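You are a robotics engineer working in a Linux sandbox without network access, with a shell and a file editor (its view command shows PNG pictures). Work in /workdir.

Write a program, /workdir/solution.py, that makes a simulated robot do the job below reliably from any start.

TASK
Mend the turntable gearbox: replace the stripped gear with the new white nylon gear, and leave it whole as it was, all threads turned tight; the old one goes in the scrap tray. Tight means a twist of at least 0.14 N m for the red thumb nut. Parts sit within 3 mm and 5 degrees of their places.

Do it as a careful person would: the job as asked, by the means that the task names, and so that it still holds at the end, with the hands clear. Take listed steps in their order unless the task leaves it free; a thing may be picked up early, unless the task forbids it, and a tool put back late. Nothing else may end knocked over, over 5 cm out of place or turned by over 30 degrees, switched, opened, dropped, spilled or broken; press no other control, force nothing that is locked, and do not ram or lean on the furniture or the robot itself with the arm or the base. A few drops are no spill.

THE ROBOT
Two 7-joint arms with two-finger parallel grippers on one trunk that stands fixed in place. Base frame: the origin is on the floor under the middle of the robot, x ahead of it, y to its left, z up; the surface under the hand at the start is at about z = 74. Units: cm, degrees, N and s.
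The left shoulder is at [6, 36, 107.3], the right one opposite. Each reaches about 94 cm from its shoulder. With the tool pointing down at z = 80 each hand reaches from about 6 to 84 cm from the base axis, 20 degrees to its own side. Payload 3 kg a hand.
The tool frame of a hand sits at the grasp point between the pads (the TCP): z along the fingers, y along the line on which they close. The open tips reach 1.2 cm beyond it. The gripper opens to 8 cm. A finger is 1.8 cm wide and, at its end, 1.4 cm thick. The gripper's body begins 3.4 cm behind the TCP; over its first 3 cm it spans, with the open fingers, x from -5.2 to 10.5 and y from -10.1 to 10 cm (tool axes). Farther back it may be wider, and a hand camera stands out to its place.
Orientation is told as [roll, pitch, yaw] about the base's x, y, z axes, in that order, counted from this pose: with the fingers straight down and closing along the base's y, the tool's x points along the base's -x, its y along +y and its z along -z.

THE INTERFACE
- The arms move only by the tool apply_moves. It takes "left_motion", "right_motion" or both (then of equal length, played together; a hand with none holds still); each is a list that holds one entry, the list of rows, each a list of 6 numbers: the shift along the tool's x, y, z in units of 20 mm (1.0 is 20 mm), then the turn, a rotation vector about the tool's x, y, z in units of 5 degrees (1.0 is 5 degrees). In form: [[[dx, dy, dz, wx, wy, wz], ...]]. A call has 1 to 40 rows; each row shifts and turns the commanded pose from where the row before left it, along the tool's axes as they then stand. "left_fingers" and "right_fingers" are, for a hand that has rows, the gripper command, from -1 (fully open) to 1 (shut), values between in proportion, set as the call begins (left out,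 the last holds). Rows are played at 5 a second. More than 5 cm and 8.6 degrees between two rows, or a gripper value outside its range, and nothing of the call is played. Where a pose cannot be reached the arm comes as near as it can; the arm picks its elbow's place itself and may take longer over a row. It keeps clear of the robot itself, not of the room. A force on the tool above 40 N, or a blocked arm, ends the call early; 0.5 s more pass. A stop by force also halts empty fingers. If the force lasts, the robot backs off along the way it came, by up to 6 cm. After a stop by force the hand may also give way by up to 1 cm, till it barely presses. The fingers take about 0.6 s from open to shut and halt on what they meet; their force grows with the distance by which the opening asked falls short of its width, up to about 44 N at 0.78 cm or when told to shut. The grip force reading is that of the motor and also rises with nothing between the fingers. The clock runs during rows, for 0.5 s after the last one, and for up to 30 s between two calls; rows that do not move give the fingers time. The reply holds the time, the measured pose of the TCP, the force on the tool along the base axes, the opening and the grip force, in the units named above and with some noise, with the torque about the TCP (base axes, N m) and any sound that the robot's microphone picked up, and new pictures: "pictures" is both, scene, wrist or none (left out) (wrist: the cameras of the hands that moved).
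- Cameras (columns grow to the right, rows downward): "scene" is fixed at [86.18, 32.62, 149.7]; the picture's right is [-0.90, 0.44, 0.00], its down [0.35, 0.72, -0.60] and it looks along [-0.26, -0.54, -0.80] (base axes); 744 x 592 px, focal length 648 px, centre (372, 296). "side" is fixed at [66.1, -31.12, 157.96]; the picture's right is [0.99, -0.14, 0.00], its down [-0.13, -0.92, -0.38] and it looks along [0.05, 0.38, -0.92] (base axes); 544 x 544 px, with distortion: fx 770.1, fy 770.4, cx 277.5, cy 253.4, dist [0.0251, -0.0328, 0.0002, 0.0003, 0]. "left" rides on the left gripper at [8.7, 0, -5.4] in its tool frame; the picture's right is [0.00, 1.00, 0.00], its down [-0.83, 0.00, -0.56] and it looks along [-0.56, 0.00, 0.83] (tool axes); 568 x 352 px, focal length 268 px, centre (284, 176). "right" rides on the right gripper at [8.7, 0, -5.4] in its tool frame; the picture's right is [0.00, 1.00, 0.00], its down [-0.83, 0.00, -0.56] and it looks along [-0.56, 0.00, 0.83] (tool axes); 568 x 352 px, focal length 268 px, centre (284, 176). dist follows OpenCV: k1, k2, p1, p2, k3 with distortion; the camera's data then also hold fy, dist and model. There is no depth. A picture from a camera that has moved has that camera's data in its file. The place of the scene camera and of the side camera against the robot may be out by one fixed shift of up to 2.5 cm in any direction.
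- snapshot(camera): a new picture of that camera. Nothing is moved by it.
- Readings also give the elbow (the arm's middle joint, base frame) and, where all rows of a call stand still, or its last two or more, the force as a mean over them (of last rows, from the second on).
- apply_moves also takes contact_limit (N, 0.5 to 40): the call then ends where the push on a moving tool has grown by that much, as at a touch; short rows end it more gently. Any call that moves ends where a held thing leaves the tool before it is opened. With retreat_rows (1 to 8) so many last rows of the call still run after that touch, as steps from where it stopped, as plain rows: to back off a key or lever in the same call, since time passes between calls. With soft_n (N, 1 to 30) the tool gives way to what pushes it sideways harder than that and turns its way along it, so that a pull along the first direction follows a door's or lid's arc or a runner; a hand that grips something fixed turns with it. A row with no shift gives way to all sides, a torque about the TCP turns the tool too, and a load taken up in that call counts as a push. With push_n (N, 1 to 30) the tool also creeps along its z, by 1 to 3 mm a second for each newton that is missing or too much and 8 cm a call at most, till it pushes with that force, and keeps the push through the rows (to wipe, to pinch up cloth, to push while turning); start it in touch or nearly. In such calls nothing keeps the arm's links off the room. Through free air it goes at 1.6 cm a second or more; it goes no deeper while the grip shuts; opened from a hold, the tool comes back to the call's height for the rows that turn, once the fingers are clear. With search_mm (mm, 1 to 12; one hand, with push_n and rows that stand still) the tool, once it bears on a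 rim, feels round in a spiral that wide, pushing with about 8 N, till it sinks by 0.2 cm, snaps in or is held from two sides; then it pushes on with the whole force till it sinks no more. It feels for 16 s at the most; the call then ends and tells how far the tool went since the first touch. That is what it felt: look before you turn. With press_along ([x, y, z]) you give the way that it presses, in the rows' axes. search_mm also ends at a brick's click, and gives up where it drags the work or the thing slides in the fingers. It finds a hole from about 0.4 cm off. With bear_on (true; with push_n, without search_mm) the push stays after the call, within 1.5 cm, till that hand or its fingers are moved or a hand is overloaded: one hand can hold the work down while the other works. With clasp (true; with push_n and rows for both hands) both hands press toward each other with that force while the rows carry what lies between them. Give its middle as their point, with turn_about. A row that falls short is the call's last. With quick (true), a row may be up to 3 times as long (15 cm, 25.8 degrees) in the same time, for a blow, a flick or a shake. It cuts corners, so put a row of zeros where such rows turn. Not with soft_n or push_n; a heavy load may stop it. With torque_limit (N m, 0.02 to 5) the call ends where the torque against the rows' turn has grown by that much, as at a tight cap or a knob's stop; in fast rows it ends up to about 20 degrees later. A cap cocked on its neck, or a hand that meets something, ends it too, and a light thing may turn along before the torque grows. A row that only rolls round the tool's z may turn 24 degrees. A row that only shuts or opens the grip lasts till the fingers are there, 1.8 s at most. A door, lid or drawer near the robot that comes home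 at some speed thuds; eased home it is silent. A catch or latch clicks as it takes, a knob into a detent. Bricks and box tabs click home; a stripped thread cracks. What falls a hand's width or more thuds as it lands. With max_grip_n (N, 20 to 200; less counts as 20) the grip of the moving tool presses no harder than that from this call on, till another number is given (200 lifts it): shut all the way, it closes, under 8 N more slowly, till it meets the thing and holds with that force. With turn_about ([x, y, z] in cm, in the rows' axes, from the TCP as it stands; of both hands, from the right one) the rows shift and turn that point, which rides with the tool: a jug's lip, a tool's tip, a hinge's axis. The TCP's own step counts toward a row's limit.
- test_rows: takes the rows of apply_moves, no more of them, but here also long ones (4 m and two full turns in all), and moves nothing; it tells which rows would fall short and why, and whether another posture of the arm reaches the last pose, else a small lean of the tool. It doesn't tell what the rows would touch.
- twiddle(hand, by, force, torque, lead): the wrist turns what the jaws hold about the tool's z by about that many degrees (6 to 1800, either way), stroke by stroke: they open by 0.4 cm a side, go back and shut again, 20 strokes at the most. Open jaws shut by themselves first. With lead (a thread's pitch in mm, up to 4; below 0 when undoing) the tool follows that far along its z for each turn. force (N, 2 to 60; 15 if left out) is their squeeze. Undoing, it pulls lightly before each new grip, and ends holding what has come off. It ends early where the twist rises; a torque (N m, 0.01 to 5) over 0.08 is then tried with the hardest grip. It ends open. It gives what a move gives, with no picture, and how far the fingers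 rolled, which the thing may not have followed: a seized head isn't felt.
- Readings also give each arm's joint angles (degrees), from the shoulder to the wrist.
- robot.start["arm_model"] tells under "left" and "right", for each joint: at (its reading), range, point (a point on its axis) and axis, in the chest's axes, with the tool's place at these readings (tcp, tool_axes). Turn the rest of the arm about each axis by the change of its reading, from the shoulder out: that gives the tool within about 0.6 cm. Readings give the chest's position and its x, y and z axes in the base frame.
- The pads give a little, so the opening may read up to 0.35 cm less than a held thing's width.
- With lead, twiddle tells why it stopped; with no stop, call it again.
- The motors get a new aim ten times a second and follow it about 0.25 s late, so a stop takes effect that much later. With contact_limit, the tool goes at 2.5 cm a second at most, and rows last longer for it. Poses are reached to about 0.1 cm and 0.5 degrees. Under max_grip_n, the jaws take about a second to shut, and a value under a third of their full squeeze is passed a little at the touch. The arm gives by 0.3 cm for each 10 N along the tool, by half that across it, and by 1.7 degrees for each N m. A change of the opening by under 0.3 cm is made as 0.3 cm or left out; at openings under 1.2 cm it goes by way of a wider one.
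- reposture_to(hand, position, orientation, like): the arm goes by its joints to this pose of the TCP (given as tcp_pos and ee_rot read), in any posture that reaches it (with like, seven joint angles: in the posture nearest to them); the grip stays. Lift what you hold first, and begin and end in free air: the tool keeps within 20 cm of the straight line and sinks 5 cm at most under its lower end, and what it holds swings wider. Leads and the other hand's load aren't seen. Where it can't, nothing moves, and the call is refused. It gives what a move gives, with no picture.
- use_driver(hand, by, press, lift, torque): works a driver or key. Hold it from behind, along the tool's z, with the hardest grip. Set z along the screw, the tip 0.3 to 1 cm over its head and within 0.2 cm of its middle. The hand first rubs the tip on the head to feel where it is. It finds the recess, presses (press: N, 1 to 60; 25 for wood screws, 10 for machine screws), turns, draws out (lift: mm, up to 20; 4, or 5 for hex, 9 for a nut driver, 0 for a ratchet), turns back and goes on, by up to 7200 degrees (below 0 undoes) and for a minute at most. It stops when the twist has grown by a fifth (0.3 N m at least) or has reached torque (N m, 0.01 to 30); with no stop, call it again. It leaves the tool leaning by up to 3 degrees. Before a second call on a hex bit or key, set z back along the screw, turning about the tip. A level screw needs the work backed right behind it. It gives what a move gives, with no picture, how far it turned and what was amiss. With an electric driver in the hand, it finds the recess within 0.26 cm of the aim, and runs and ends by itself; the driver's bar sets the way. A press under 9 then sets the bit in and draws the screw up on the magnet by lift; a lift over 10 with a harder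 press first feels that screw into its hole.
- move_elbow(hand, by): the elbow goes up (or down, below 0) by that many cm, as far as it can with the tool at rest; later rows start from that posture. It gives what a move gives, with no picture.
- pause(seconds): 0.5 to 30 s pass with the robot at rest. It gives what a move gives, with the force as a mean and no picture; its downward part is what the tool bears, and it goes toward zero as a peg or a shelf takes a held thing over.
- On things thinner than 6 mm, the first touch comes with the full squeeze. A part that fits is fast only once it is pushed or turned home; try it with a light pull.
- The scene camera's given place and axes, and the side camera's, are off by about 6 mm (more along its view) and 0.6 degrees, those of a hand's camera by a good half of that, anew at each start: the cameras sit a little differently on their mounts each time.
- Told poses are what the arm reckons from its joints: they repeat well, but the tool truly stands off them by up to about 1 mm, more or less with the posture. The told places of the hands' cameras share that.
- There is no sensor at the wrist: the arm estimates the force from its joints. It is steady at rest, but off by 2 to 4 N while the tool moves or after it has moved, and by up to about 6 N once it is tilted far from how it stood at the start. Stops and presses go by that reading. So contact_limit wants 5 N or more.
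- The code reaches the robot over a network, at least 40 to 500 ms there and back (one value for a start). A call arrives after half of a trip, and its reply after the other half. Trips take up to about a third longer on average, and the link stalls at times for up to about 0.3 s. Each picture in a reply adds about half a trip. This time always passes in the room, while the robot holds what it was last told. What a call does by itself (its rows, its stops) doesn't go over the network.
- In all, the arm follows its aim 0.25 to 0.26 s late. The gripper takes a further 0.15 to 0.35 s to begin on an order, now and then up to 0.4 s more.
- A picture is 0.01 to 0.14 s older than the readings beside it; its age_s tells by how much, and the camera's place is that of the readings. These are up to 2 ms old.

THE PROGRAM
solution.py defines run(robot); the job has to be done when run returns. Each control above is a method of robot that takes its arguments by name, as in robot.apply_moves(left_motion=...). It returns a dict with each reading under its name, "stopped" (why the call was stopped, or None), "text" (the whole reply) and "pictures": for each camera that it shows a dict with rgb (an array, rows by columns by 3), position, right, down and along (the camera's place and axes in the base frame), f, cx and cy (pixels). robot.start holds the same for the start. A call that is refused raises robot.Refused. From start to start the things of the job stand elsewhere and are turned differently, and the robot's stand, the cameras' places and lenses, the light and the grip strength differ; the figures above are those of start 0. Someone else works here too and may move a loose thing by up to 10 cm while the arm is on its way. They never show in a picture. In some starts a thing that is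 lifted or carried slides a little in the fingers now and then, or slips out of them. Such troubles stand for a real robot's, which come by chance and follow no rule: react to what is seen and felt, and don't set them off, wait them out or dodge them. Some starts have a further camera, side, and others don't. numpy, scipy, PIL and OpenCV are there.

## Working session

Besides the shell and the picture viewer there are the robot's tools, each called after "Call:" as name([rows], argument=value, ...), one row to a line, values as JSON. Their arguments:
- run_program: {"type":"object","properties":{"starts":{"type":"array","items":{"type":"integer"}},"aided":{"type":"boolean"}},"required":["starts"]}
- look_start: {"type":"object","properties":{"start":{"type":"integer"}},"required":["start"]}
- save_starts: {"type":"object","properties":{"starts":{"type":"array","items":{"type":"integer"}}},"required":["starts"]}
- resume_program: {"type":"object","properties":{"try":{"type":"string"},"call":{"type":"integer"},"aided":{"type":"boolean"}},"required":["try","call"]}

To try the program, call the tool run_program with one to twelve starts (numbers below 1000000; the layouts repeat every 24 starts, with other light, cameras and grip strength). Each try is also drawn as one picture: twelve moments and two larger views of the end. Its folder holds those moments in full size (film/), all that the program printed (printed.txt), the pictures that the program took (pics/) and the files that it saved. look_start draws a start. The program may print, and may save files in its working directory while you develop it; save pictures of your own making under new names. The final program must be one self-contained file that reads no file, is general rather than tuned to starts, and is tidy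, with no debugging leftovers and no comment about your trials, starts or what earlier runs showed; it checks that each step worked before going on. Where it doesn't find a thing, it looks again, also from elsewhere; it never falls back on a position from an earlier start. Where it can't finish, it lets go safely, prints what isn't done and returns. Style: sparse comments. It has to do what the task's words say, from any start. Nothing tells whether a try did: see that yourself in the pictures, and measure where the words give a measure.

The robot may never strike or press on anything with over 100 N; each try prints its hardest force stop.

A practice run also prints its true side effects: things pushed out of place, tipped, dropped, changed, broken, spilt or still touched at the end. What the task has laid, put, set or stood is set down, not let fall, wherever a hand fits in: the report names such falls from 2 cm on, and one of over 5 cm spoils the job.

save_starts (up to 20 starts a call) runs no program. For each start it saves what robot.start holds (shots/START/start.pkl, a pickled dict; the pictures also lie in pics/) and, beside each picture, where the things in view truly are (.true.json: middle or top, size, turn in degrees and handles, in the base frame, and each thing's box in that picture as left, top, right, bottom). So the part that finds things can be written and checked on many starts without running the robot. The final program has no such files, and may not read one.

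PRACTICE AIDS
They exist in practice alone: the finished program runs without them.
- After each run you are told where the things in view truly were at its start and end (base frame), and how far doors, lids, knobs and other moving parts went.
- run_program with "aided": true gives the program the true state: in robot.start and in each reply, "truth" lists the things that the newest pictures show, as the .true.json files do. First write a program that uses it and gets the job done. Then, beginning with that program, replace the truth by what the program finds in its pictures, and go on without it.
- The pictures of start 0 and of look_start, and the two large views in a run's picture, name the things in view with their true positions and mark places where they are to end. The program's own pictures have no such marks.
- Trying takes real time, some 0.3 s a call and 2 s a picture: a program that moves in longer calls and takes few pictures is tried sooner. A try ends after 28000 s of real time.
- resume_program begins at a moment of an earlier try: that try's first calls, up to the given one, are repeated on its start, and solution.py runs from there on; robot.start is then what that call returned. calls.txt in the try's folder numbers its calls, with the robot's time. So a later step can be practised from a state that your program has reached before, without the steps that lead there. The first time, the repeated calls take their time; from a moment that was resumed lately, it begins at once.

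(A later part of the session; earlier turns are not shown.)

Call:
resume_program(try="032_start12", call=393)

```text
start 12: the program ran to its end; ended at 773 s after 1 calls; force stops 0; side effects: drive cover is still touched; picture: runs/033_start12/film.png
truly, at the start (base frame, cm): gearbox case middle [76.1, 5.8, 77.4], turned 18.0 degrees; brass gear middle [73.8, 3.1, 78.4], turned 18.0 degrees; white nylon gear middle [73.8, 19.2, 75.0], turned -24.0 degrees; black gear middle [80.1, 5.2, 78.4], turned 18.0 degrees; gearbox cover middle [76.6, 4.1, 79.8], turned 18.0 degrees; red thumb nut middle [69.8, 1.8, 80.9], turned 18.0 degrees; red thumb nut middle [83.5, 6.3, 80.9], turned 18.0 degrees; stripped gear middle [76.9, 4.2, 78.4], turned 18.0 degrees; scrap tray top [74.3, -9.6, 74.4], turned -95.0 degrees; orange t-shirt middle [76.5, -26.5, 76.6], its own corners (two of the hem, then the upper outer ends) [[77.9, -16.6, 74.2], [70.8, -31.6, 74.2], [73.5, -32.6, 75.6], [82.7, -21.9, 74.1]], the middle of its top edge [74.1, -38.8, 74.8], 20% lying open; scrap tray middle [74.3, -9.6, 75.4], turned -95.0 degrees; blue t-shirt middle [74.5, 38.4, 76.6], its own corners (two of the hem, then the upper outer ends) [[65.7, 43.1, 74.2], [77.3, 31.3, 74.2], [79.2, 33.5, 75.6], [72.3, 45.8, 74.1]], the middle of its top edge [85.2, 32.0, 74.8], 20% lying open; rack jaw middle [88.5, 17.5, 76.5], turned 165.0 degrees
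truly, at the end (base frame, cm): gearbox case middle [70.5, 6.9, 77.4], turned 18.0 degrees; brass gear middle [68.3, 4.3, 78.4], turned 18.0 degrees; white nylon gear middle [60.2, 16.3, 75.0], turned -39.0 degrees; black gear middle [74.6, 6.4, 78.4], turned 19.0 degrees; gearbox cover middle [59.0, 42.2, 86.0], turned -90.0 degrees; red thumb nut middle [64.4, -10.5, 74.8], turned -7.0 degrees; red thumb nut middle [64.4, 20.9, 74.8], turned 19.0 degrees; stripped gear middle [74.3, -9.7, 75.4], turned -44.0 degrees; scrap tray top [74.3, -9.6, 74.4], turned -95.0 degrees; blue t-shirt middle [74.5, 38.4, 76.6], its own corners (two of the hem, then the upper outer ends) [[65.7, 43.1, 74.2], [77.3, 31.3, 74.2], [79.2, 33.5, 75.6], [72.3, 45.8, 74.1]], the middle of its top edge [85.2, 32.0, 74.8], 20% lying open; scrap tray middle [74.3, -9.6, 75.4], turned -95.0 degrees; rack jaw middle [88.5, 17.5, 76.5], turned 165.0 degrees; folded teal t-shirt middle [73.4, 63.1, 77.1], turned -89.0 degrees; folded teal t-shirt middle [73.7, 62.3, 75.0], turned -91.0 degrees; orange t-shirt middle [76.5, -26.5, 76.6], its own corners (two of the hem, then the upper outer ends) [[77.9, -16.6, 74.2], [70.8, -31.6, 74.2], [73.5, -32.6, 75.6], [82.7, -21.9, 74.1]], the middle of its top edge [74.1, -38.8, 74.8], 20% lying open
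time_s: 772.3
left_tcp_pos: [58.93, 42.3, 85.63]
left_ee_rot: [-0.2, 0.1, -89.9]
left_force: [0.1, -0.7, -0.5]
left_torque: [0.16, 0.13, -0.07]
left_grip_width: 4.36
left_grasp_force: 37.0
left_joint angles: [-119.1, -45.8, 112.0, 126.2, 58.4, 51.3, -134.7]
left_elbow: [24.78, 18.0, 127.1]
right_tcp_pos: [72.66, 6.41, 85.9]
right_ee_rot: [0.2, 0.2, 114.3]
right_force: [-1.7, 0.3, 1.2]
right_torque: [-0.07, 0.11, -0.09]
right_grip_width: 8.0
right_grasp_force: 0.2
right_joint angles: [9.8, 73.5, 52.4, 48.8, -51.9, 75.6, -66.4]
right_elbow: [36.18, -24.22, 111.4]
right joints allow a turn about the tool's z of: [190.0, -140.0]
chest position: [0.01, -0.0, 107.28]
chest axes: [[1.0, 0.0, 0.0], [0.0, 1.0, 0.0], [0.0, 0.0, 1.0]]
every row is in reach
```

```bash
cd /workdir; cat > solution.py <<'E'
def run(robot):
    s=robot.start
    print([l for l in s['text'].split('\n') if not l.startswith(('left','chest','right_tc','right_f','right_t','right_g'))], s['stopped'], [k for k in s if not k.startswith(('left_','right_'))])
E
```

```text
(no output)
```

Call:
resume_program(try="032_start12", call=390)

```text
start 12: the program ran to its end; ended at 763 s after 0 calls; force stops 0; side effects: drive cover is still touched; picture: runs/034_start12/film.png
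truly, at the start (base frame, cm): gearbox case middle [76.1, 5.8, 77.4], turned 18.0 degrees; brass gear middle [73.8, 3.1, 78.4], turned 18.0 degrees; white nylon gear middle [73.8, 19.2, 75.0], turned -24.0 degrees; black gear middle [80.1, 5.2, 78.4], turned 18.0 degrees; gearbox cover middle [76.6, 4.1, 79.8], turned 18.0 degrees; red thumb nut middle [69.8, 1.8, 80.9], turned 18.0 degrees; red thumb nut middle [83.5, 6.3, 80.9], turned 18.0 degrees; stripped gear middle [76.9, 4.2, 78.4], turned 18.0 degrees; scrap tray top [74.3, -9.6, 74.4], turned -95.0 degrees; orange t-shirt middle [76.5, -26.5, 76.6], its own corners (two of the hem, then the upper outer ends) [[77.9, -16.6, 74.2], [70.8, -31.6, 74.2], [73.5, -32.6, 75.6], [82.7, -21.9, 74.1]], the middle of its top edge [74.1, -38.8, 74.8], 20% lying open; scrap tray middle [74.3, -9.6, 75.4], turned -95.0 degrees; blue t-shirt middle [74.5, 38.4, 76.6], its own corners (two of the hem, then the upper outer ends) [[65.7, 43.1, 74.2], [77.3, 31.3, 74.2], [79.2, 33.5, 75.6], [72.3, 45.8, 74.1]], the middle of its top edge [85.2, 32.0, 74.8], 20% lying open; rack jaw middle [88.5, 17.5, 76.5], turned 165.0 degrees
truly, at the end (base frame, cm): gearbox case middle [70.5, 6.9, 77.4], turned 18.0 degrees; brass gear middle [68.3, 4.3, 78.4], turned 18.0 degrees; white nylon gear middle [60.2, 16.3, 75.0], turned -39.0 degrees; black gear middle [74.6, 6.4, 78.4], turned 19.0 degrees; gearbox cover middle [59.0, 42.2, 86.0], turned -90.0 degrees; red thumb nut middle [64.4, -10.5, 74.8], turned -7.0 degrees; red thumb nut middle [64.4, 20.9, 74.8], turned 19.0 degrees; stripped gear middle [74.3, -9.7, 75.4], turned -44.0 degrees; scrap tray top [74.3, -9.6, 74.4], turned -95.0 degrees; blue t-shirt middle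 [74.5, 38.4, 76.6], its own corners (two of the hem, then the upper outer ends) [[65.7, 43.1, 74.2], [77.3, 31.3, 74.2], [79.2, 33.5, 75.6], [72.3, 45.8, 74.1]], the middle of its top edge [85.2, 32.0, 74.8], 20% lying open; folded teal t-shirt middle [73.4, 63.1, 77.1], turned -89.0 degrees; folded teal t-shirt middle [73.7, 62.3, 75.0], turned -91.0 degrees; rack jaw middle [88.5, 17.5, 76.5], turned 165.0 degrees; scrap tray middle [74.3, -9.6, 75.4], turned -95.0 degrees
['time_s: 763.2', 'right_ee_rot: [-0.3, 0.0, -39.6]', 'right_joint angles: [21.7, 58.7, 39.3, 69.9, -37.0, 64.0, 102.7]', 'right_elbow: [32.28, -20.02, 118.3]', 'right hand out of reach, approached as far as the arm can: row 15 (row 15: the arm would meet the other arm; short by 0.2 cm and 3.0 degrees)', "right joints allow a turn about the tool's z of: [20.0, -320.0]"] None ['stopped', 'text', 'time_s', 'right hand out of reach, approached as far as the arm can', "right joints allow a turn about the tool's z of", 'chest position', 'chest axes', 'pictures', 'arm_model']
```

```bash
cd /workdir && ls && wc -l src/*.py && cat src/b_move.py
```

```text
__pycache__
dev
pics
runs
shots
solution.py
src
start0
summ.py
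summ.txt
v
  467 src/a_see.py
  302 src/b_move.py
  634 src/c_job.py
  124 src/z_dev.py
 1527 total


# ---------------------------------------------------------------- moving

DOWN = np.diag([-1.0, 1.0, -1.0])
CLEAR = TABLE + 11.5
REACH = 78.6
SWING = 120.0
PITCHES = range(-24, 45, 4)


def tip_depth(pitch):
    """How far the fingers reach below the TCP."""
    return 1.3 * np.cos(np.radians(pitch)) + 0.9 * abs(np.sin(np.radians(pitch)))


def righting(pitch, tilt):
    """The pitch that brings a thing most nearly upright which is tilted so in a hand of this pitch, and the tilt left."""
    leans = np.arange(PITCHES[0], PITCHES[-1] + 1)
    left = np.abs(wrap(tilt + leans - pitch))
    return leans[np.argmin(left)], left.min()


class Trouble(Exception):
    pass


class Lost(Trouble):
    def __init__(self, message, part, place):
        super().__init__(message)
        self.part, self.place = part, place


class Hand:
    def __init__(self, robot, name):
        self.robot, self.name = robot, name
        self.side = 1 if name == 'left' else -1
        self.shoulder = np.add(robot.start['chest position'], robot.start['arm_model'][name]['point'][0])[:2]
        self.eye = Eye()
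        # The held part, its width, and its foot and axes as seen from the hand.
        self.holding, self.held_width, self.offset, self.axes = None, 0.0, np.zeros(3), np.eye(3)
        self.opening = 8.0
        self.unloaded = deque([0.0], 9)
        self.read(robot.start)
        self.aim = self.pose.copy()

    def read(self, reply):
        place = reply[self.name + '_tcp_pos']
        roll, pitch, yaw = reply[self.name + '_ee_rot']
        wrist = reply[self.name + '_joint angles'][6]
        self.pose = np.array([*place, wrap(yaw, self.bearing(place) + self.side * wrist), pitch, roll])
        self.width = reply[self.name + '_grip_width']
        self.force = np.array(reply[self.name + '_force'])
        return reply

    def call(self, control, **arguments):
        try:
            return self.read(control(**arguments))
        except self.robot.Refused as refusal:
            raise Trouble('the %s hand refused: %s' % (self.name, refusal)) from None

    def bearing(self, xy):
        return heading(np.asarray(xy)[..., :2] - self.shoulder)

    def distance(self, xy):
        return np.linalg.norm(np.asarray(xy)[..., :2] - self.shoulder, axis=-1)

    def mid_yaw(self, xy):
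        """The yaw at which the wrist has as much room either way."""
        return self.bearing(xy) - 45 * self.side

    def yaw_along(self, xy, yaw):
        """The one of yaw and its opposite that suits the wrist, looking outward if it can."""
        return wrap(yaw, self.bearing(xy) - 20 * self.side, 180)

    def can_stand(self, xy, yaw, pitch):
        reach = REACH - 16 * np.sin(np.radians(pitch)) * np.cos(np.radians(yaw - self.bearing(xy)))
        return (self.distance(xy) < reach) & (np.abs(wrap(yaw - self.mid_yaw(xy))) < 140 - abs(pitch) / 2)

    def within_reach(self, xy, reach=REACH):
        return self.shoulder + (xy[:2] - self.shoulder) * min(1.0, reach / self.distance(xy))

    def play(self, poses, opening=None, **options):
        """Run through poses, one a row. Returns whether a limit among the options ended it early."""
        for first in range(0, len(poses), 40):
            rows, last = [], self.aim
            for pose in poses[first:first + 40]:
                a, b = turned(*last[3:]) @ DOWN, turned(*pose[3:]) @ DOWN
                turn = Rotation.from_matrix(a.T @ b).as_rotvec(degrees=True)
                rows.append([float(v) for v in (*((pose[:3] - last[:3]) @ a / 2), *(turn / 5))])
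                last = pose
            if opening is not None:
                options[self.name + '_fingers'] = float(1 - opening / 4)
            stopped = self.call(self.robot.apply_moves, **{self.name + '_motion': [rows]}, **options)['stopped']
            self.aim = self.pose.copy() if stopped or 'push_n' in options else np.array(last, float)
            if not (stopped or self.holding or options):
                self.unloaded.append(self.force[2])
            self.check_hold('left the tool' in (stopped or ''))
            if stopped and not {'contact_limit', 'push_n'} & set(options):
                raise Trouble('the %s hand was stopped: %s' % (self.name, stopped))
            if stopped:
                return True
        return False

    def check_hold(self, gone=False):
        if self.holding and (gone or self.width < 0.5 * self.held_width):
            part = self.holding
            with suppress(Trouble):
                self.release()
            raise Lost('the %s slipped out of the %s hand' % (part.name, self.name), part, pose_at(self.pose))

    def move(self, pose, step=3.0, turn=20.0, ease=False, **options):
        change = pose - self.aim
        if np.abs([*change[4:], *pose[4:]]).max() > 0.5 or np.linalg.norm(change[:3]) > 0.4:
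            turn = min(turn, 8.0)
        count = max(np.linalg.norm(change[:3]) / step, np.abs(change[3:]).sum() / turn, 0.5)
        t = np.linspace(0, 1, int(np.ceil(count * (1.5 if ease else 1))) + 1)[1:]
        return self.play([self.aim + change * k for k in (t * t * (3 - 2 * t) if ease else t)], **options)

    def shift(self, dz=0.0, dyaw=0.0, **options):
        return self.move(self.aim + [0, 0, dz, dyaw, 0, 0], **options)

    def to_height(self, z, **options):
        return self.shift(z - self.aim[2], **options)

    def travel(self, pose, **options):
        """Up to a clear height, then over to a pose at least as high; the hand leans only at the ends of its way."""
        if self.aim[2] < CLEAR - 0.2:
            self.to_height(CLEAR, step=2.0, ease=True)
        for end in (self.aim, pose):
            if abs(end[4]) > 3:
                self.move(pose_at(self.within_reach(end), *end[2:4]), ease=True)
        self.move(pose, ease=True, **options)
        if np.linalg.norm(self.pose[:3] - pose[:3]) > 0.5:
            self.play([pose] * 5)
        if np.linalg.norm(self.pose[:3] - pose[:3]) > 1.5:
            self.aim = self.pose.copy()
            raise Trouble('the %s hand fell short of its aim' % self.name)

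    def settle(self, pose, tolerance=0.025):
        """Come to a pose closely; little hops free the joints' friction."""
        before = self.force
        self.move(pose, step=1.0)
        for _ in range(6):
            error = self.pose - pose
            if np.hypot(*error[:2]) < tolerance and abs(error[2]) < 0.08 and np.abs(error[3:]).max() < 0.3:
                break
            if np.linalg.norm(self.force - before) > 9:
                break
            self.aim += 0.6 * np.clip(error, *np.outer((-1, 1), [0.2] * 3 + [1] * 3))
            self.play([pose + [0, 0, dz, 0, 0, 0] for dz in (0.25, 0.1, 0)])

    def lower(self, z, slack=0.25):
        """Down through what ought to be free air. Returns whether the hand met something within the slack."""
        for _ in range(3):
            self.to_height(z, step=0.5, contact_limit=10)
            self.aim[2] = self.pose[2]
            if self.pose[2] < z + 0.25:
                return False
        if self.pose[2] > z + slack:
            raise Trouble('the %s hand met something on its way down' % self.name)
        return True

    def touch(self, z, force=6):
        """Down till the hand bears on something, to z at the most. Returns the height reached."""
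        for _ in range(4):
            before = self.pose[2]
            if not self.to_height(z, step=0.12, contact_limit=force) or self.pose[2] > before - 0.15:
                break
        return self.pose[2]

    def jaws(self, opening, **options):
        self.play([self.aim.copy()], opening, **options)

    def grip(self, part, place, force=40, slack=0.25):
        grip = part.grip(place)
        self.opening = grip.opening
        self.jaws(0, max_grip_n=force)
        if self.width > grip.width + 0.2:
            self.jaws(0)
        if abs(self.width - grip.width) > slack or self.width < 0.5:
            self.jaws(self.opening)
            raise Lost('the %s hand missed the %s' % (self.name, part.name), part, place)
        axes = turned(*self.pose[3:])
        self.holding, self.held_width, self.axes = part, self.width, axes.T @ turned(*place[3:])
        self.offset = (placed([0, 0, grip.height], place) - self.pose[:3]) @ axes * [1, 0, 1] - self.axes[:, 2] * grip.height

    def take(self, part, place, pose, exact=True):
        """From above a part's place, go down to a pose and grip it there; a part that lies anyhow is taken anyhow."""
        if not self.lower(pose[2] + 0.3, 0.25 if exact else 0.8):
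            self.settle(pose, 0.04)
        self.grip(part, place, slack=0.25 if exact else 3)

    def twist(self):
        return heading(self.axes[:, 0])

    def placing(self, place, yaw):
        """The pose that puts the held part at a place."""
        tcp = place[:3] - turned(yaw) @ self.offset
        return pose_at(tcp, tcp[2], yaw)

    def release(self):
        part, self.holding = self.holding, None
        if part:
            self.jaws(self.opening)
            if self.width < self.opening - 0.3:
                self.jaws(self.opening)
            self.aim[2] = self.pose[2]

    def is_anchored(self):
        """Lift a little: does the gearbox's weight hang on what the hand holds? If so, go back down."""
        start, pulls = self.pose[2], []
        for rise, least in ((0.4, 6.0), (0.7, 5.0), (1.0, 4.0)):
            self.to_height(start + rise, step=0.15)
            self.read(self.robot.pause(seconds=0.5))
            pulls.append(np.median(self.unloaded) - self.force[2])
            if np.mean(pulls) > least:
                self.to_height(start, step=0.2)
                return True
        return False

    def twiddle(self, **options):
        """Returns why it stopped and how far the fingers rolled."""
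        reply = self.call(self.robot.twiddle, hand=self.name, **options)
        self.aim = self.pose.copy()
        rolled = re.search(r'fingers rolled: -?([\d.]+)', reply['text'])
        return reply['stopped'] or '', float(rolled[1]) if rolled else 0.0

    def look(self):
        self.read(self.robot.pause(seconds=0.5))
        reply = self.robot.snapshot(camera=self.name)
        self.check_hold()
        return View(reply['pictures'][self.name], self.eye)


# ---------------------------------------------------------------- room on the table

CELL, CORNER, CELLS = 0.5, np.array([35.0, -65.0]), (150, 260)
LOW, TALL = 4.3, 8.7


def cell_of(points):
    return (points[..., :2] - CORNER) / CELL


def value_at(field, points):
    index = np.clip(np.round(cell_of(points)).astype(int), 0, np.array(CELLS) - 1)
    return field[index[..., 0], index[..., 1]]


def distances(free):
    return cv2.distanceTransform(free.astype(np.uint8), cv2.DIST_L2, 5) * CELL


class Table:
    """Where the table is, and how high clutter stands: all that no picture shows in front of bare wood or known things."""

    def __init__(self, views, known):
        grid = CORNER + CELL * np.moveaxis(np.indices(CELLS), 0, 2)
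        empty = np.zeros((2, *CELLS), bool)
        for view in views:
            bare = cv2.morphologyEx(view.masks['wood'].astype(np.uint8), cv2.MORPH_OPEN, np.ones((3, 3), np.uint8))
            for points in known:
                paint(bare, view.project(points), 1)
            for level, z in enumerate((0.3, LOW)):
                empty[level] |= view.sample(bare, view.project(np.dstack([grid, np.full(CELLS, TABLE + z)]))) > 0.5
        _, labels, stats, _ = cv2.connectedComponentsWithStats(empty[0].astype(np.uint8))
        top = np.zeros(CELLS, np.uint8)
        paint(top, np.argwhere(labels == 1 + np.argmax(stats[1:, cv2.CC_STAT_AREA]))[:, ::-1], 1)
        self.inland = distances(np.pad(top[1:-1, 1:-1], 1))
        low, tall = ~empty & (self.inland > 1.5)
        self.clutter = np.where(tall & (distances(~low) < 1.5), TALL, LOW * low)

    def within(self, view):
        """The pixels of a picture that look at the table."""
        pixels = np.indices(view.size).T.reshape(-1, 2)
        return value_at(self.inland, view.hit(pixels, TABLE)).reshape(view.size[::-1]) > 0


class Obstacles:
    """Heights of the clutter and of known solids, with sloping sides, and the distance to the nearest of either."""

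    def __init__(self, table, solids):
        heights = np.zeros(CELLS, np.float32)
        for points in sorted(solids, key=lambda points: points[:, 2].max()):
            paint(heights, cell_of(points)[:, ::-1], float(points[:, 2].max() - TABLE))
        slope = -3 * np.maximum(CELL * np.hypot(*np.indices((9, 9)) - 4) - 0.3, 0)
        self.clutter, self.solids = (TABLE + grey_dilation(h, structure=slope) for h in (table.clutter, heights))
        self.room = distances(heights + table.clutter == 0)

    def crowding(self, spots, z, yaw, pitch, opening):
        """How far the hand would come too near to things, at each of some spots."""
        body = np.array([[x, y, h] for x in np.linspace(-10.5, 5.2, 11) for y in np.linspace(-10.1, 10.1, 15)
                         for h in (3.4, 5.5, 8) if h < 4 or x in (-10.5, 5.2)])
        fingers = np.array([[x, s * (opening / 2 + y), h] for x in (-0.9, 0.9) for s in (-1, 1)
                            for y, h in ((0, -1.2), (1.4, -1.2), (2.8, 1.5))])
        corner = (np.abs(body[:, 0]) > 4.5) & (np.abs(body[:, 1]) > 5)
        points = placed(np.vstack([body, fingers]), np.array([0, 0, z, yaw, pitch, 0]))
        xy = spots[:, None, :2] + points[:, :2]
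        soft = np.clip(value_at(self.clutter, xy) - points[:, 2], 0, 1.3) @ np.append(np.where(corner, 0.15, 1), [5] * len(fingers))
        hard = np.maximum(value_at(self.solids, xy) - points[:, 2], 0) * np.append(np.where(corner, 0.4, 1), [1] * len(fingers))
        return 0.5 * soft + 10 * hard.max(axis=1)
```

```bash
cd /workdir && cat src/c_job.py
```

```text
# ---------------------------------------------------------------- the job

LEAD = 0.1
THREAD = 2160
TIGHT = 0.2


class Job:
    def __init__(self, robot):
        self.left, self.right = self.hands = [Hand(robot, name) for name in ('left', 'right')]
        self.case = self.home = self.tray = self.table = None
        self.views = []
        self.mounted = {OLD_GEAR, COVER, *NUTS}
        self.loose, self.leads = {}, {}
        self.tried = []
        self.undone = dict.fromkeys(NUTS, 0.0)

    def nearest(self, xy):
        return min(self.hands, key=lambda hand: hand.distance(xy))

    def holder(self, part):
        return next((hand for hand in self.hands if hand.holding is part), None)

    def lift(self, part):
        """How high a nut stands on its thread."""
        return float(np.clip(self.undone.get(part, 0), 0, THREAD)) * LEAD / 360

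    def place(self, part):
        """Where a part sits on the gearbox."""
        xyz = placed(part.seat, self.case)
        return pose_at(xyz, xyz[2] + self.lift(part), self.case[3])

    def case_shapes(self):
        return BODY + [shape._replace(points=shape.points + nut.seat + [0, 0, self.lift(nut)])
                       for nut in NUTS if nut in self.mounted for shape in NUT]

    def obstacles(self, without=None, case=True):
        poses = {part: self.place(part) for part in self.mounted if case} | self.loose
        solids = [placed(solid, pose) for part, pose in poses.items() if part is not without for solid in part.solids]
        solids += [placed(solid, self.tray) for solid in TRAY_BLOCKS]
        solids += [placed(solid, self.case) for solid in GEARBOX_BLOCKS if case]
        return Obstacles(self.table, solids)

    def park(self, hand, beyond=0.0):
        """Take a hand clear of work at this y; a load stays over free table."""
        y = hand.side * max(34, hand.side * beyond + 26)
        if hand.side * (y - hand.aim[1]) < 0.5 and (hand.holding or hand.aim[0] < 49):
            return
        pose = pose_at((48, y), TABLE + 24, -20 * hand.side)
        if hand.holding:
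            spots = np.array([[[x, y + dy] for dy in (-8, 0, 8)] for x in range(52, 72)])
            room = np.minimum(value_at(self.obstacles().room, spots), value_at(self.table.inland, spots))
            pose = pose_at(spots[np.argmax(room.sum(axis=1)), 1], CLEAR, -90 * hand.side)
        hand.travel(pose)

    def use(self, hand, place=(0, 0)):
        self.park(self.right if hand is self.left else self.left, place[1])
        return hand

    # ------------------------------------------------------------ looking

    def survey(self, wider=False):
        spots = [(58, 32), (72, 22), (58, 18), (58, 4)] + [(72, 6), (48, 12), (72, 40)] * wider
        views = []
        for hand in self.hands:
            if wider or hand.holding is not COVER:
                self.put_aside(hand)
                self.use(hand)
                for x, y in spots:
                    hand.travel(pose_at((x, y * hand.side), TABLE + 26))
                    views.append(hand.look())
        self.views = views
        self.map_table()

    def note_case(self, pose):
        self.case = pose if self.case is None else pose_at(pose, yaw=wrap(pose[3], self.case[3], 180))

    def map_table(self):
        case, tray = find_case(self.views, self.case_shapes()), find_tray(self.views)
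        if case is None or tray is None:
            raise Trouble('the %s is not in sight' % ('gearbox' if case is None else 'scrap tray'))
        self.note_case(case)
        self.tray = tray
        known = [placed(solid, self.case) for solid in (plate(19, 8.6, 3.8, 1), plate(19, 6.2, 8.2, 1), block((-7.3, -2.7), (2, 8), DECK))]
        known += [placed(plate(13, 10.5, 3.2, 1), tray)]
        self.table = Table(self.views, known)
        for part in PARTS:
            if part not in self.mounted and not self.holder(part):
                search = self.search(part, self.views)
                self.leads[part] = search.leads()
                known += [placed(plate(*part.size + [2, 2, 1], 1), pose) for pose in self.leads[part] if search.score(pose) > search.sure]
        self.table = Table(self.views, known)

    def search(self, part, views):
        """A search for a part that leaves out the known things of its colour."""
        others = [placed(MOTOR, self.case)]
        if part is OLD_GEAR:
            others = [placed(cylinder(1.6, DECK, DECK + DISC_Z, x=BRASS), self.case)]
        if part in NUTS:
            poses = {nut: self.place(nut) for nut in NUTS if nut in self.mounted} | self.loose
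            others = [placed(cylinder(1.3, -0.2, 1.7), poses[nut]) for nut in NUTS if nut is not part and nut in poses]
            others += [placed(plate(11.6, 9.1, 3.0, 0.8), self.tray)]
        return Search(views, part, self.table, others)

    def examine(self, part, lead):
        """Look at a place from four sides, and at any better place that this shows. Returns how the part lies there."""
        found = None
        for _ in range(3):
            hand = min(self.hands, key=lambda h: h.distance(lead) + 40 * bool(h.holding) + 40 * (h.distance(lead) > REACH + 2))
            self.put_aside(hand)
            self.use(hand, lead)
            middle, views = hand.mid_yaw(lead), []
            for turn in np.array([135, 45, -45, -135]) * (1 if hand.aim[3] > middle else -1):
                pose = pose_at(lead, CLEAR + 1, middle + turn)
                hand.travel(pose_at(hand.within_reach(along(pose, -4)), *pose[2:4]), opening=8.0)
                views.append(hand.look())
            search = self.search(part, views)
            rated = [(pose, search.score(pose)) for pose in map(search.attitude, search.leads([lead]))]
            found, best = best_of(rated, search.sure), best_of(rated, 0.4)
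            if best is None or gap(best, lead) < 3:
                break
            lead = best
        return cover_facing(views, found) if part is COVER and found is not None and stands(found) else found

    def find(self, part):
        """See how a loose part lies: near its last place, or else wherever a survey hints at it."""
        leads = [self.loose[part]] if part in self.loose else []
        for wider in (False, True, None):
            for lead in leads:
                found = self.examine(part, lead)
                if found is not None:
                    return self.note(part, found)
            if wider is not None:
                self.survey(wider)
                leads = self.leads[part]
        raise Trouble('the %s is not to be found' % part.name)

    def note(self, part, place):
        self.loose[part] = place
        if part not in NUTS and np.abs(place - self.place(part))[:3].max() < 0.35 and turned(*place[3:])[2, 2] > 0.995:
            self.mounted.add(part)
            del self.loose[part]
            raise Trouble('the %s has dropped onto its seat' % part.name)
        return place

    def calibrate(self):
        """Learn how each camera sits on its hand, from pictures taken while the hand turns over the gearbox."""
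        seen = []
        for hand in self.hands:
            xy = self.use(hand, self.case).within_reach(self.case, 76.5)
            views = []
            for turn in (105, 35, -35, -105):
                hand.travel(pose_at(xy, CLEAR + 0.5, hand.mid_yaw(xy) + turn * hand.side))
                views.append(hand.look())
            guess = find_case(views, BODY)
            for pose in [self.case] + [guess] * (guess is not None):
                hand.eye.mount = np.zeros(6)
                pose, score = fit(views, self.case_shapes(), pose, FLAT, (24, 24, 16, 16, 12, 8, 8, 4, 4, 2, 2), True)
                if score > 0.65:
                    self.note_case(pose)
                    break
            else:
                hand.eye.mount = np.zeros(6)
                raise Trouble('the gearbox does not match in the %s camera' % hand.name)
            seen += views
        return seen

    def locate(self, hand):
        """Measure the gearbox's pose from straight above it. Returns the pictures."""
        for _ in range(4):
            xy, views = self.use(hand, self.case).within_reach(self.case), []
            yaw = hand.yaw_along(xy, self.case[3])
            for turn in (wrap(yaw + 90, hand.mid_yaw(xy), 180), yaw):
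                hand.travel(pose_at(xy, CLEAR + 0.5, turn))
                views.append(hand.look())
            pose = best_of([fit(views, self.case_shapes(), self.case, FLAT, reaches)
                            for reaches in ((4, 4, 2, 2), (16, 12, 8, 4, 2, 2))], 0.55)
            if pose is None:
                self.survey()
                continue
            moved, self.case = gap(pose, self.case), pose
            if moved < 0.6:
                return views
        raise Trouble('the gearbox cannot be located')

    def locate_tray(self, hand):
        self.put_aside(hand)
        for _ in range(4):
            xy = self.use(hand, self.tray).within_reach(self.tray)
            hand.travel(pose_at(xy, CLEAR + 4, hand.bearing(xy)))
            tray = find_tray([hand.look()])
            if tray is None:
                self.survey()
                continue
            moved, self.tray = gap(tray, self.tray), tray
            if moved < 1.0:
                return
        raise Trouble('the scrap tray cannot be located')

    # ------------------------------------------------------------ loose parts

    def approach(self, hand, part, pitches=PITCHES):
        """The best pose in which to grip a loose part, and its cost: crowding, lean, and the tilt that would be left."""
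        place, obstacles = self.loose[part], self.obstacles(part)
        grip, axis = part.grip(place), turned(*place[3:])[:, 2]
        centre, floor = placed([0, 0, grip.height], place), part.lowest(place)
        yaws = place[3] + np.array([0, 180]) if part is COVER else heading(axis) + np.arange(0, 360, 7.5)
        options = [(np.inf, None)]
        for yaw, pitch in itertools.product(wrap(yaws, hand.mid_yaw(centre)), pitches):
            if hand.can_stand(centre, yaw, pitch):
                pose = np.array([*centre[:2], max(centre[2] - 0.3, floor + grip.tips + tip_depth(pitch)), yaw, pitch, 0])
                ahead, across, up = axis @ turned(yaw)
                tilt = np.degrees(np.arctan2(ahead, up))
                cost = obstacles.crowding(centre[None], *pose[2:5], grip.opening)[0]
                cost += 8 * abs(across) + 0.04 * righting(pitch, tilt)[1] + (part is COVER) * max(abs(tilt - pitch) - 10, 0)
                cost += 0.015 * abs(pitch) + 0.002 * abs(yaw - hand.bearing(centre))
                cost += sum(np.exp(-np.abs(wrap(pose - old)[3:]).sum() / 30) for old in self.tried if gap(old, pose) < 1)
                options.append((cost, pose))
        return min(options, key=lambda option: option[0])

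    def pick(self, hand, part, exact=False):
        """Take a loose part; exactly means from straight above, with the part upright in the fingers."""
        place, pose = self.loose[part], self.approach(hand, part, [0] if exact else PITCHES)[1]
        if pose is None:
            raise Trouble('the %s is out of reach' % part.name)
        self.tried.append(pose.copy())
        self.use(hand, pose).travel(raised(pose, CLEAR), opening=part.grip(place).opening)
        if exact:
            found = self.measure(hand.look(), part)
            pose[:2] += found[:2] - place[:2]
            place = found
            hand.move(raised(pose, CLEAR))
        hand.lower(pose[2] + 2.2)
        if hand.look().share('wood', placed(0.5 * part.points + 0.5 * part.middle, place)) > 0.5:
            raise Trouble('the %s has been moved' % part.name)
        hand.take(part, place, pose, exact)
        del self.loose[part]
        if part in NUTS and gap(place, self.place(part)) < 0.5 and hand.is_anchored():
            self.mounted.add(part)
            raise Trouble('the %s is on its thread' % part.name)
        hand.shift(1.5, step=0.5)

    def measure(self, view, part):
        """The pose of a part that stands under the hand."""
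        search = self.search(part, [view])
        place = search.refine(self.loose[part], (0, 1), steps=STEPS[2:])
        if search.score(place) < search.sure or gap(place, self.loose[part]) > 0.5:
            raise Trouble('the %s is not where it was' % part.name)
        if part is NEW_GEAR:
            place, contrast = find_bore(view, place, 0.3)
            if contrast < 0.2:
                raise Trouble('the new gear shows no bore')
            place[3] = tooth_angle(view, place)
        return place

    def set_down(self, hand, spots, costs, floor=TABLE):
        """Stand what a hand holds on the best of some spots, as upright as it can be, and let go."""
        part, obstacles = hand.holding, self.obstacles()
        pitch = hand.aim[4]
        ahead, _, up = turned(0, pitch) @ hand.axes[:, 2]
        tilt = np.degrees(np.arctan2(ahead, up))
        options = []
        for lean, yaw in itertools.product({righting(pitch, tilt)[0], 0}, range(-180, 180, 15)):
            load = (part.points @ hand.axes.T + hand.offset) @ turned(yaw, lean).T
            z = floor + max(-load[:, 2].min(), tip_depth(lean))
            cost = costs + obstacles.crowding(spots, z + 0.2, yaw, lean, hand.opening)
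            cost += 0.1 * abs(wrap(tilt + lean - pitch)) * (part is not OLD_GEAR) + 0.003 * np.abs(wrap(yaw - hand.aim[3]))
            xy = spots[:, None] + load[::6, :2]
            room = np.minimum(value_at(obstacles.room, xy), value_at(self.table.inland, xy)).min(axis=1)
            cost += 2 * np.maximum(3 - room, 0) + 1e3 * ~hand.can_stand(spots, yaw, lean)
            spot = spots[np.argmin(cost)]
            options.append((cost.min(), np.array([*spot, z, wrap(yaw, hand.mid_yaw(spot)), lean, 0])))
        pose = min(options, key=lambda option: option[0])[1]
        self.use(hand, pose).travel(raised(pose, CLEAR))
        hand.lower(pose[2] + 1.6, 3.0)
        if hand.touch(floor, 15 if part is COVER else 6) < floor + 0.3:
            raise Trouble('the %s found nothing to stand on' % part.name)
        self.loose[part] = pose_at(placed(hand.offset, pose), floor, pose[3] + hand.twist() * (part is COVER))
        hand.release()
        hand.shift(2.5, step=0.8)

    def put_aside(self, hand, receiver=None):
        """Stand whatever a hand holds on free table nearby, where it or another hand can take it again."""
        if not hand.holding:
            return
        obstacles, receiver, near = self.obstacles(), receiver or hand, hand.aim[:2]
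        spots = near + np.array(list(itertools.product(np.arange(-36, 36.1, 1.5), repeat=2)))
        inland = value_at(self.table.inland, spots)
        keep = (value_at(obstacles.room, spots) > 3) & (inland > 3) & (np.abs(receiver.distance(spots) - 62) < REACH - 64)
        spots, inland = spots[keep], inland[keep]
        if not len(spots):
            raise Trouble('there is no free place on the table')
        ways = near + np.linspace(0, 1, 10)[:, None] * (spots - near)[:, None]
< truncated lines 296-297 >
...+= 2 * (np.linalg.norm(ways - self.tray[:2], axis=2).min(axis=1) < 7)
        costs += 2 * np.min([obstacles.crowding(spots, TABLE + 1.4, yaw, 0, 5.0)
                             for yaw in receiver.mid_yaw(near) + np.arange(-105, 106, 15)], axis=0)
        self.set_down(hand, spots, costs)

    def bring(self, part, *hands, exact=True):
        """Move a part and set it upright till one of these hands can take it. Returns that hand."""
        for _ in range(8):
            if holder := self.holder(part):
                self.put_aside(holder, holder if holder in hands else hands[0])
            place = self.find(part)
            costs = {hand: self.approach(hand, part)[0] + 2 * bool(hand.holding) for hand in self.hands}
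            porter = min(costs, key=costs.get)
            for hand in sorted(hands, key=costs.get):
                if (stands(place) or not exact) and self.approach(hand, part, [0] if exact else PITCHES)[0] < costs[porter] + 2:
                    return hand
            self.put_aside(porter)
            self.pick(porter, part)
        raise Trouble('the %s cannot be set ready' % part.name)

    def fetch(self, part, *hands):
        """Take a loose part afresh, with the gearbox's pose newly measured. Returns the hand that has it."""
        hand = self.bring(part, *hands)
        self.put_aside(hand)
        self.locate(hand)
        self.pick(hand, part, exact=True)
        return hand

    def lift_off(self, hand, part, height, rise):
        """Take a part straight up from its seat."""
        self.put_aside(hand)
        self.locate(hand)
        place = self.place(part)
        pose = pose_at(place, place[2] + height, hand.yaw_along(place, place[3]))
        hand.travel(raised(pose, CLEAR), opening=part.grip(place).opening)
        hand.take(part, place, pose)
        self.mounted.remove(part)
        hand.shift(rise, step=0.3)

    def seat(self, hand, period, depth):
        """Lower a held part over its pins, which stand this deep in it, feeling for them if it lands on top."""
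        part, place = hand.holding, self.place(hand.holding)
        yaw = wrap(place[3] - hand.twist(), hand.yaw_along(place, place[3]) if period < 360 else hand.mid_yaw(place), period)
        pose = hand.placing(place, yaw)
        self.use(hand, pose).travel(raised(pose, CLEAR))
        hand.lower(pose[2] + depth + 1.4)
        hand.settle(raised(pose, pose[2] + depth + 1.1))
        if hand.touch(pose[2] - 0.6) > pose[2] + 0.25:
            hand.play([hand.aim.copy()] * 3, push_n=8, search_mm=5)
            hand.touch(pose[2] - 0.6)
        if hand.pose[2] > pose[2] + 0.25:
            # It may have slid in the fingers: feel how high it stands beside its pins.
            low = hand.pose.copy()
            hand.shift(depth + 0.6, step=0.3)
            hand.move(raised(pose_at(along(low, 0, 0.8), yaw=yaw), hand.aim[2]))
            top = hand.touch(low[2])
            hand.shift(0.6)
            hand.settle(raised(low, hand.aim[2]))
            if top < low[2] + depth - 0.35 or hand.touch(low[2] - 0.3) > top - depth + 0.35:
                raise Trouble('the %s does not go home' % part.name)
        if hand.pose[2] < pose[2] - 0.5:
            raise Trouble('the %s does not meet its seat' % part.name)
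        self.mounted.add(part)
        hand.release()
        hand.shift(2.5, step=0.5)

    # ------------------------------------------------------------ the gearbox's place

    def prepare(self):
        self.survey(self.table is not None)
        views = self.calibrate()
        self.case = case = facing(views + self.views, self.case)
        self.map_table()
        self.case = case
        if self.leads[NEW_GEAR]:
            self.loose[NEW_GEAR] = self.leads[NEW_GEAR][0]
        self.find(NEW_GEAR)
        self.locate(self.nearest(case))
        self.home = self.case.copy()

    def workable(self, pose, reach):
        studs = [along(pose, x) for x in (-STUD, STUD)]
        return all(hand.distance(pose) < reach for hand in self.hands) and all(self.nearest(xy).distance(xy) < reach for xy in studs)

    def work_place(self):
        """The nearest place to which the gearbox can slide so that both hands can work on it."""
        field = self.obstacles(case=False).room
        plan = [[x, y, 0] for x in np.linspace(-8.5, 8.5, 9) for y in (-3.4, 0, 3.4)] + [[-6.5, 7, 0], [-3.5, 7, 0]]
        plan = placed(plan, self.case)
        room = min(2.0, value_at(field, plan).min() - 0.3)
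        options = []
        for shift in itertools.product(np.arange(-18, 18.1, 0.5), repeat=2):
            shift = np.array([*shift, 0])
            if self.workable(self.case + [*shift, 0, 0, 0], REACH - 1):
                way = plan + np.linspace(0, 1, 12)[:, None, None] * shift
                squeeze = np.maximum(room - value_at(field, way), 0).max()
                overhang = (value_at(self.table.inland, plan + shift) < 1).sum()
                if overhang <= 6:
                    options.append((np.linalg.norm(shift) + 10 * squeeze + overhang, shift))
        if not options:
            raise Trouble('there is no room for the gearbox within reach')
        return self.case + [*min(options, key=lambda option: option[0])[1], 0, 0, 0]

    def slide_case(self, goal):
        """Ease the gearbox over the table by its cover, which the nuts hold."""
        hand = min(self.hands, key=lambda h: max(h.distance(self.case), h.distance(goal)))
        self.locate(hand)
        x = min(np.arange(-4, 4.1, 0.25), key=lambda x: abs(x + 0.5) + 10 * max(
            0, max(hand.distance(along(p, x)) for p in (self.case, goal)) - REACH - 0.7))
        yaw, z = hand.yaw_along(self.case, self.case[3]), TABLE + COVER_Z + 0.3
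        hand.travel(pose_at(along(self.case, x), CLEAR, yaw), opening=EDGES.opening)
        hand.lower(z + 0.3)
        hand.settle(raised(hand.aim, z), 0.04)
        hand.grip(COVER, self.place(COVER), 200)
        try:
            hand.shift(0.6, step=0.2)
            hand.move(pose_at(along(goal, x), z + 0.6, yaw + wrap(goal[3] - self.case[3])), step=0.6, turn=2.0, ease=True)
            self.case = goal.copy()
        finally:
            hand.to_height(z, step=0.2)
            hand.release()
        self.locate(hand)

    def draw_near(self):
        for slides in range(4):
            if self.workable(self.case, REACH):
                return slides and self.calibrate()
            self.slide_case(self.work_place())
        raise Trouble('the gearbox stays out of reach')

    def put_back(self):
        for _ in range(3):
            if gap(self.case, self.home) < 0.2 and abs(wrap(self.case[3] - self.home[3])) < 1.5:
                return
            self.slide_case(self.home)
        if gap(self.case, self.home) > 1:
            raise Trouble('the gearbox is not back in its place')

    # ------------------------------------------------------------ nuts

    def nut_pose(self, hand, nut, turn):
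        place = self.place(nut)
        return pose_at(place, place[2] + 1.55, hand.mid_yaw(place) + turn)

    def over_nut(self, hand, nut, turn):
        self.put_aside(hand)
        self.locate(hand)
        pose = self.nut_pose(hand, nut, turn)
        hand.travel(raised(pose, CLEAR), opening=HEAD.opening)
        hand.lower(pose[2] + 0.3)
        hand.settle(pose, 0.05)

    def stroke(self, hand, nut, sense, stiff=False):
        """Wind the wrist back, take a fresh grip on a nut and turn it: sense 1 undoes."""
        hand.release()
        hand.move(self.nut_pose(hand, nut, -sense * SWING))
        hand.grip(nut, self.place(nut), 40 if stiff else 25)
        self.undone[nut] += sense * 2 * SWING
        if stiff:
            hand.shift(0, sense * 45, turn=5.0)
        hand.shift(sense * LEAD * 2 * SWING / 360, sense * (2 * SWING - 45 * stiff))

    def take_nut_off(self, nut):
        hand = self.nearest(self.place(nut))
        if nut in self.mounted:
            self.over_nut(hand, nut, -SWING)
            for count in range(14):
                self.stroke(hand, nut, 1, stiff=not count)
                if self.undone[nut] >= THREAD - 2 * SWING and not hand.is_anchored():
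                    break
            else:
                raise Trouble('the %s does not come off' % nut.name)
            self.mounted.remove(nut)
        self.bring(nut, hand)

    def start_nut(self, hand, nut):
        """Set a held nut on its stud and turn it till a pull shows that the thread has caught."""
        self.undone[nut] = THREAD
        pose = self.nut_pose(hand, nut, SWING)
        hand.travel(raised(pose, CLEAR))
        hand.lower(pose[2] + 1.5)
        hand.settle(raised(pose, pose[2] + 1.2))
        if hand.touch(pose[2] - 0.55) > pose[2] - 0.4:
            hand.shift(-0.1)
            hand.shift(-LEAD * 2 * SWING / 360, -2 * SWING, turn=10.0)
            if hand.is_anchored():
                self.undone[nut] -= 2 * SWING
                return self.mounted.add(nut)
        raise Trouble('the %s does not catch its thread' % nut.name)

    def tighten(self, hand, nut):
        while self.undone[nut] > 3 * SWING:
            self.stroke(hand, nut, -1)
        hand.release()
        hand.settle(self.nut_pose(hand, nut, 0) + [0, 0, 0.1, 0, 0, 0], 0.05)
        firm = 0
        for _ in range(6):
            stopped, rolled = hand.twiddle(by=720, force=25, torque=TIGHT, lead=10 * LEAD)
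            self.undone[nut] -= rolled
            firm = firm + 1 if 'torque' in stopped else 0
            if firm > 1 and (rolled < 45 or self.undone[nut] < -3 * SWING):
                break
        else:
            raise Trouble('the %s does not get tight' % nut.name)
        self.undone[nut] = 0.0
        hand.jaws(HEAD.opening)
        hand.settle(self.nut_pose(hand, nut, 0), 0.05)
        hand.grip(nut, self.place(nut))
        hand.shift(0, -20, turn=2.0)
        hand.release()
        hand.shift(2.0, step=0.5)

    def put_nut_on(self, nut):
        hand = self.nearest(self.place(nut))
        if nut in self.mounted:
            self.over_nut(hand, nut, SWING)
        else:
            self.fetch(nut, hand)
            self.start_nut(hand, nut)
        self.tighten(hand, nut)
        views = self.locate(hand)
        pose, score = fit(views, NUT, self.place(nut), [0.2, 0.2, 1, 0, 0, 0], (12, 8, 4, 2, 2))
        if score < 0.4 or pose[2] > TABLE + NUT_Z + 0.25:
            self.undone[nut] = THREAD
            self.take_nut_off(nut)
            raise Trouble('the %s is not down on the cover' % nut.name)

    # ------------------------------------------------------------ cover and gears

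    def take_cover_off(self):
        if COVER in self.mounted:
            self.lift_off(self.left, COVER, 0.0, 2.0)
            self.park(self.left, self.case[1])
        elif self.left.holding is not COVER:
            self.bring(COVER, *self.hands)

    def in_tray(self, place):
        x, y, z = (placed(OLD_GEAR.middle, place) - self.tray[:3]) @ turned(self.tray[3])
        return abs(x) < 4.6 and abs(y) < 3.4 and z < 2.5

    def scrap_old_gear(self):
        hand = self.right
        if hand.holding is not OLD_GEAR:
            self.locate_tray(hand)
            if OLD_GEAR in self.mounted:
                self.lift_off(hand, OLD_GEAR, 2.2, 3.2)
            elif self.in_tray(self.find(OLD_GEAR)) and self.approach(hand, OLD_GEAR)[0] > 8:
                return
            else:
                self.bring(OLD_GEAR, hand, exact=False)
                self.pick(hand, OLD_GEAR)
        shifts = np.array(list(itertools.product(np.arange(-3, 3.1, 0.5), np.arange(-1.5, 1.6, 0.5), [0])))
        self.set_down(hand, placed(shifts, self.tray)[:, :2], 0.5 * np.linalg.norm(shifts, axis=1), TABLE + TRAY_FLOOR)
        if not self.in_tray(self.find(OLD_GEAR)):
            raise Trouble('the stripped gear is not in the tray')

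    def fit_new_gear(self):
        if NEW_GEAR not in self.mounted:
            hand = self.fetch(NEW_GEAR, self.right)
            self.seat(hand, 360 / TEETH, 2.4)
            views, place = self.locate(hand), self.place(NEW_GEAR)
            if min(view.share('white', placed(cylinder(1.25, DISC_Z), place)) for view in views) < 0.6:
                raise Lost('the new gear is not on its axle', NEW_GEAR, place)

    def put_cover_on(self):
        if COVER in self.mounted:
            return
        hand = self.holder(COVER)
        if hand:
            self.locate(hand)
        else:
            hand = self.fetch(COVER, *self.hands)
        try:
            self.seat(hand, 360, 1.3)
        except Trouble:
            self.put_aside(hand)
            raise

    # ------------------------------------------------------------ the whole

    def back_off(self):
        """Let go of what is fast on the gearbox, and lift the hands."""
        for hand in self.hands:
            with suppress(Trouble):
                if hand.holding in self.mounted:
                    hand.release()
                if hand.aim[2] < CLEAR - 0.2:
                    hand.to_height(CLEAR, step=0.8)

    def finish(self):
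        self.back_off()
        for hand in self.hands:
            with suppress(Trouble):
                self.put_aside(hand)
            with suppress(Trouble):
                if hand.holding:
                    hand.touch(TABLE + 1)
                    hand.release()
                self.park(hand)

    def steps(self):
        yield 'find the parts', self.prepare
        yield 'bring the gearbox within reach', self.draw_near
        for nut in NUTS:
            yield 'take the %s off' % nut.name, partial(self.take_nut_off, nut)
        yield 'fetch the new gear', partial(self.bring, NEW_GEAR, self.right)
        yield 'take the cover off', self.take_cover_off
        yield 'put the stripped gear in the tray', self.scrap_old_gear
        yield 'fit the new gear', self.fit_new_gear
        yield 'put the cover on', self.put_cover_on
        for nut in NUTS:
            yield 'put the %s on tight' % nut.name, partial(self.put_nut_on, nut)
        yield 'put the gearbox back in its place', self.put_back

    def attempt(self, step):
        """Try a step a few times. Returns what stood in its way, if anything."""
        for _ in range(6):
            try:
                step()
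                return None
            except Trouble as trouble:
                reason = str(trouble)
                if isinstance(trouble, Lost) and not (trouble.part is COVER and self.mounted & {*NUTS}):
                    self.mounted.discard(trouble.part)
                    self.loose[trouble.part] = trouble.place
                self.back_off()
        return reason


def run(robot):
    job = Job(robot)
    steps = list(job.steps())
    for number, (_, step) in enumerate(steps):
        reason = job.attempt(step)
        if reason:
            print('Stopped because %s. Not done: %s.' % (reason, ', '.join(name for name, _ in steps[number:])))
            break
    job.finish()
```

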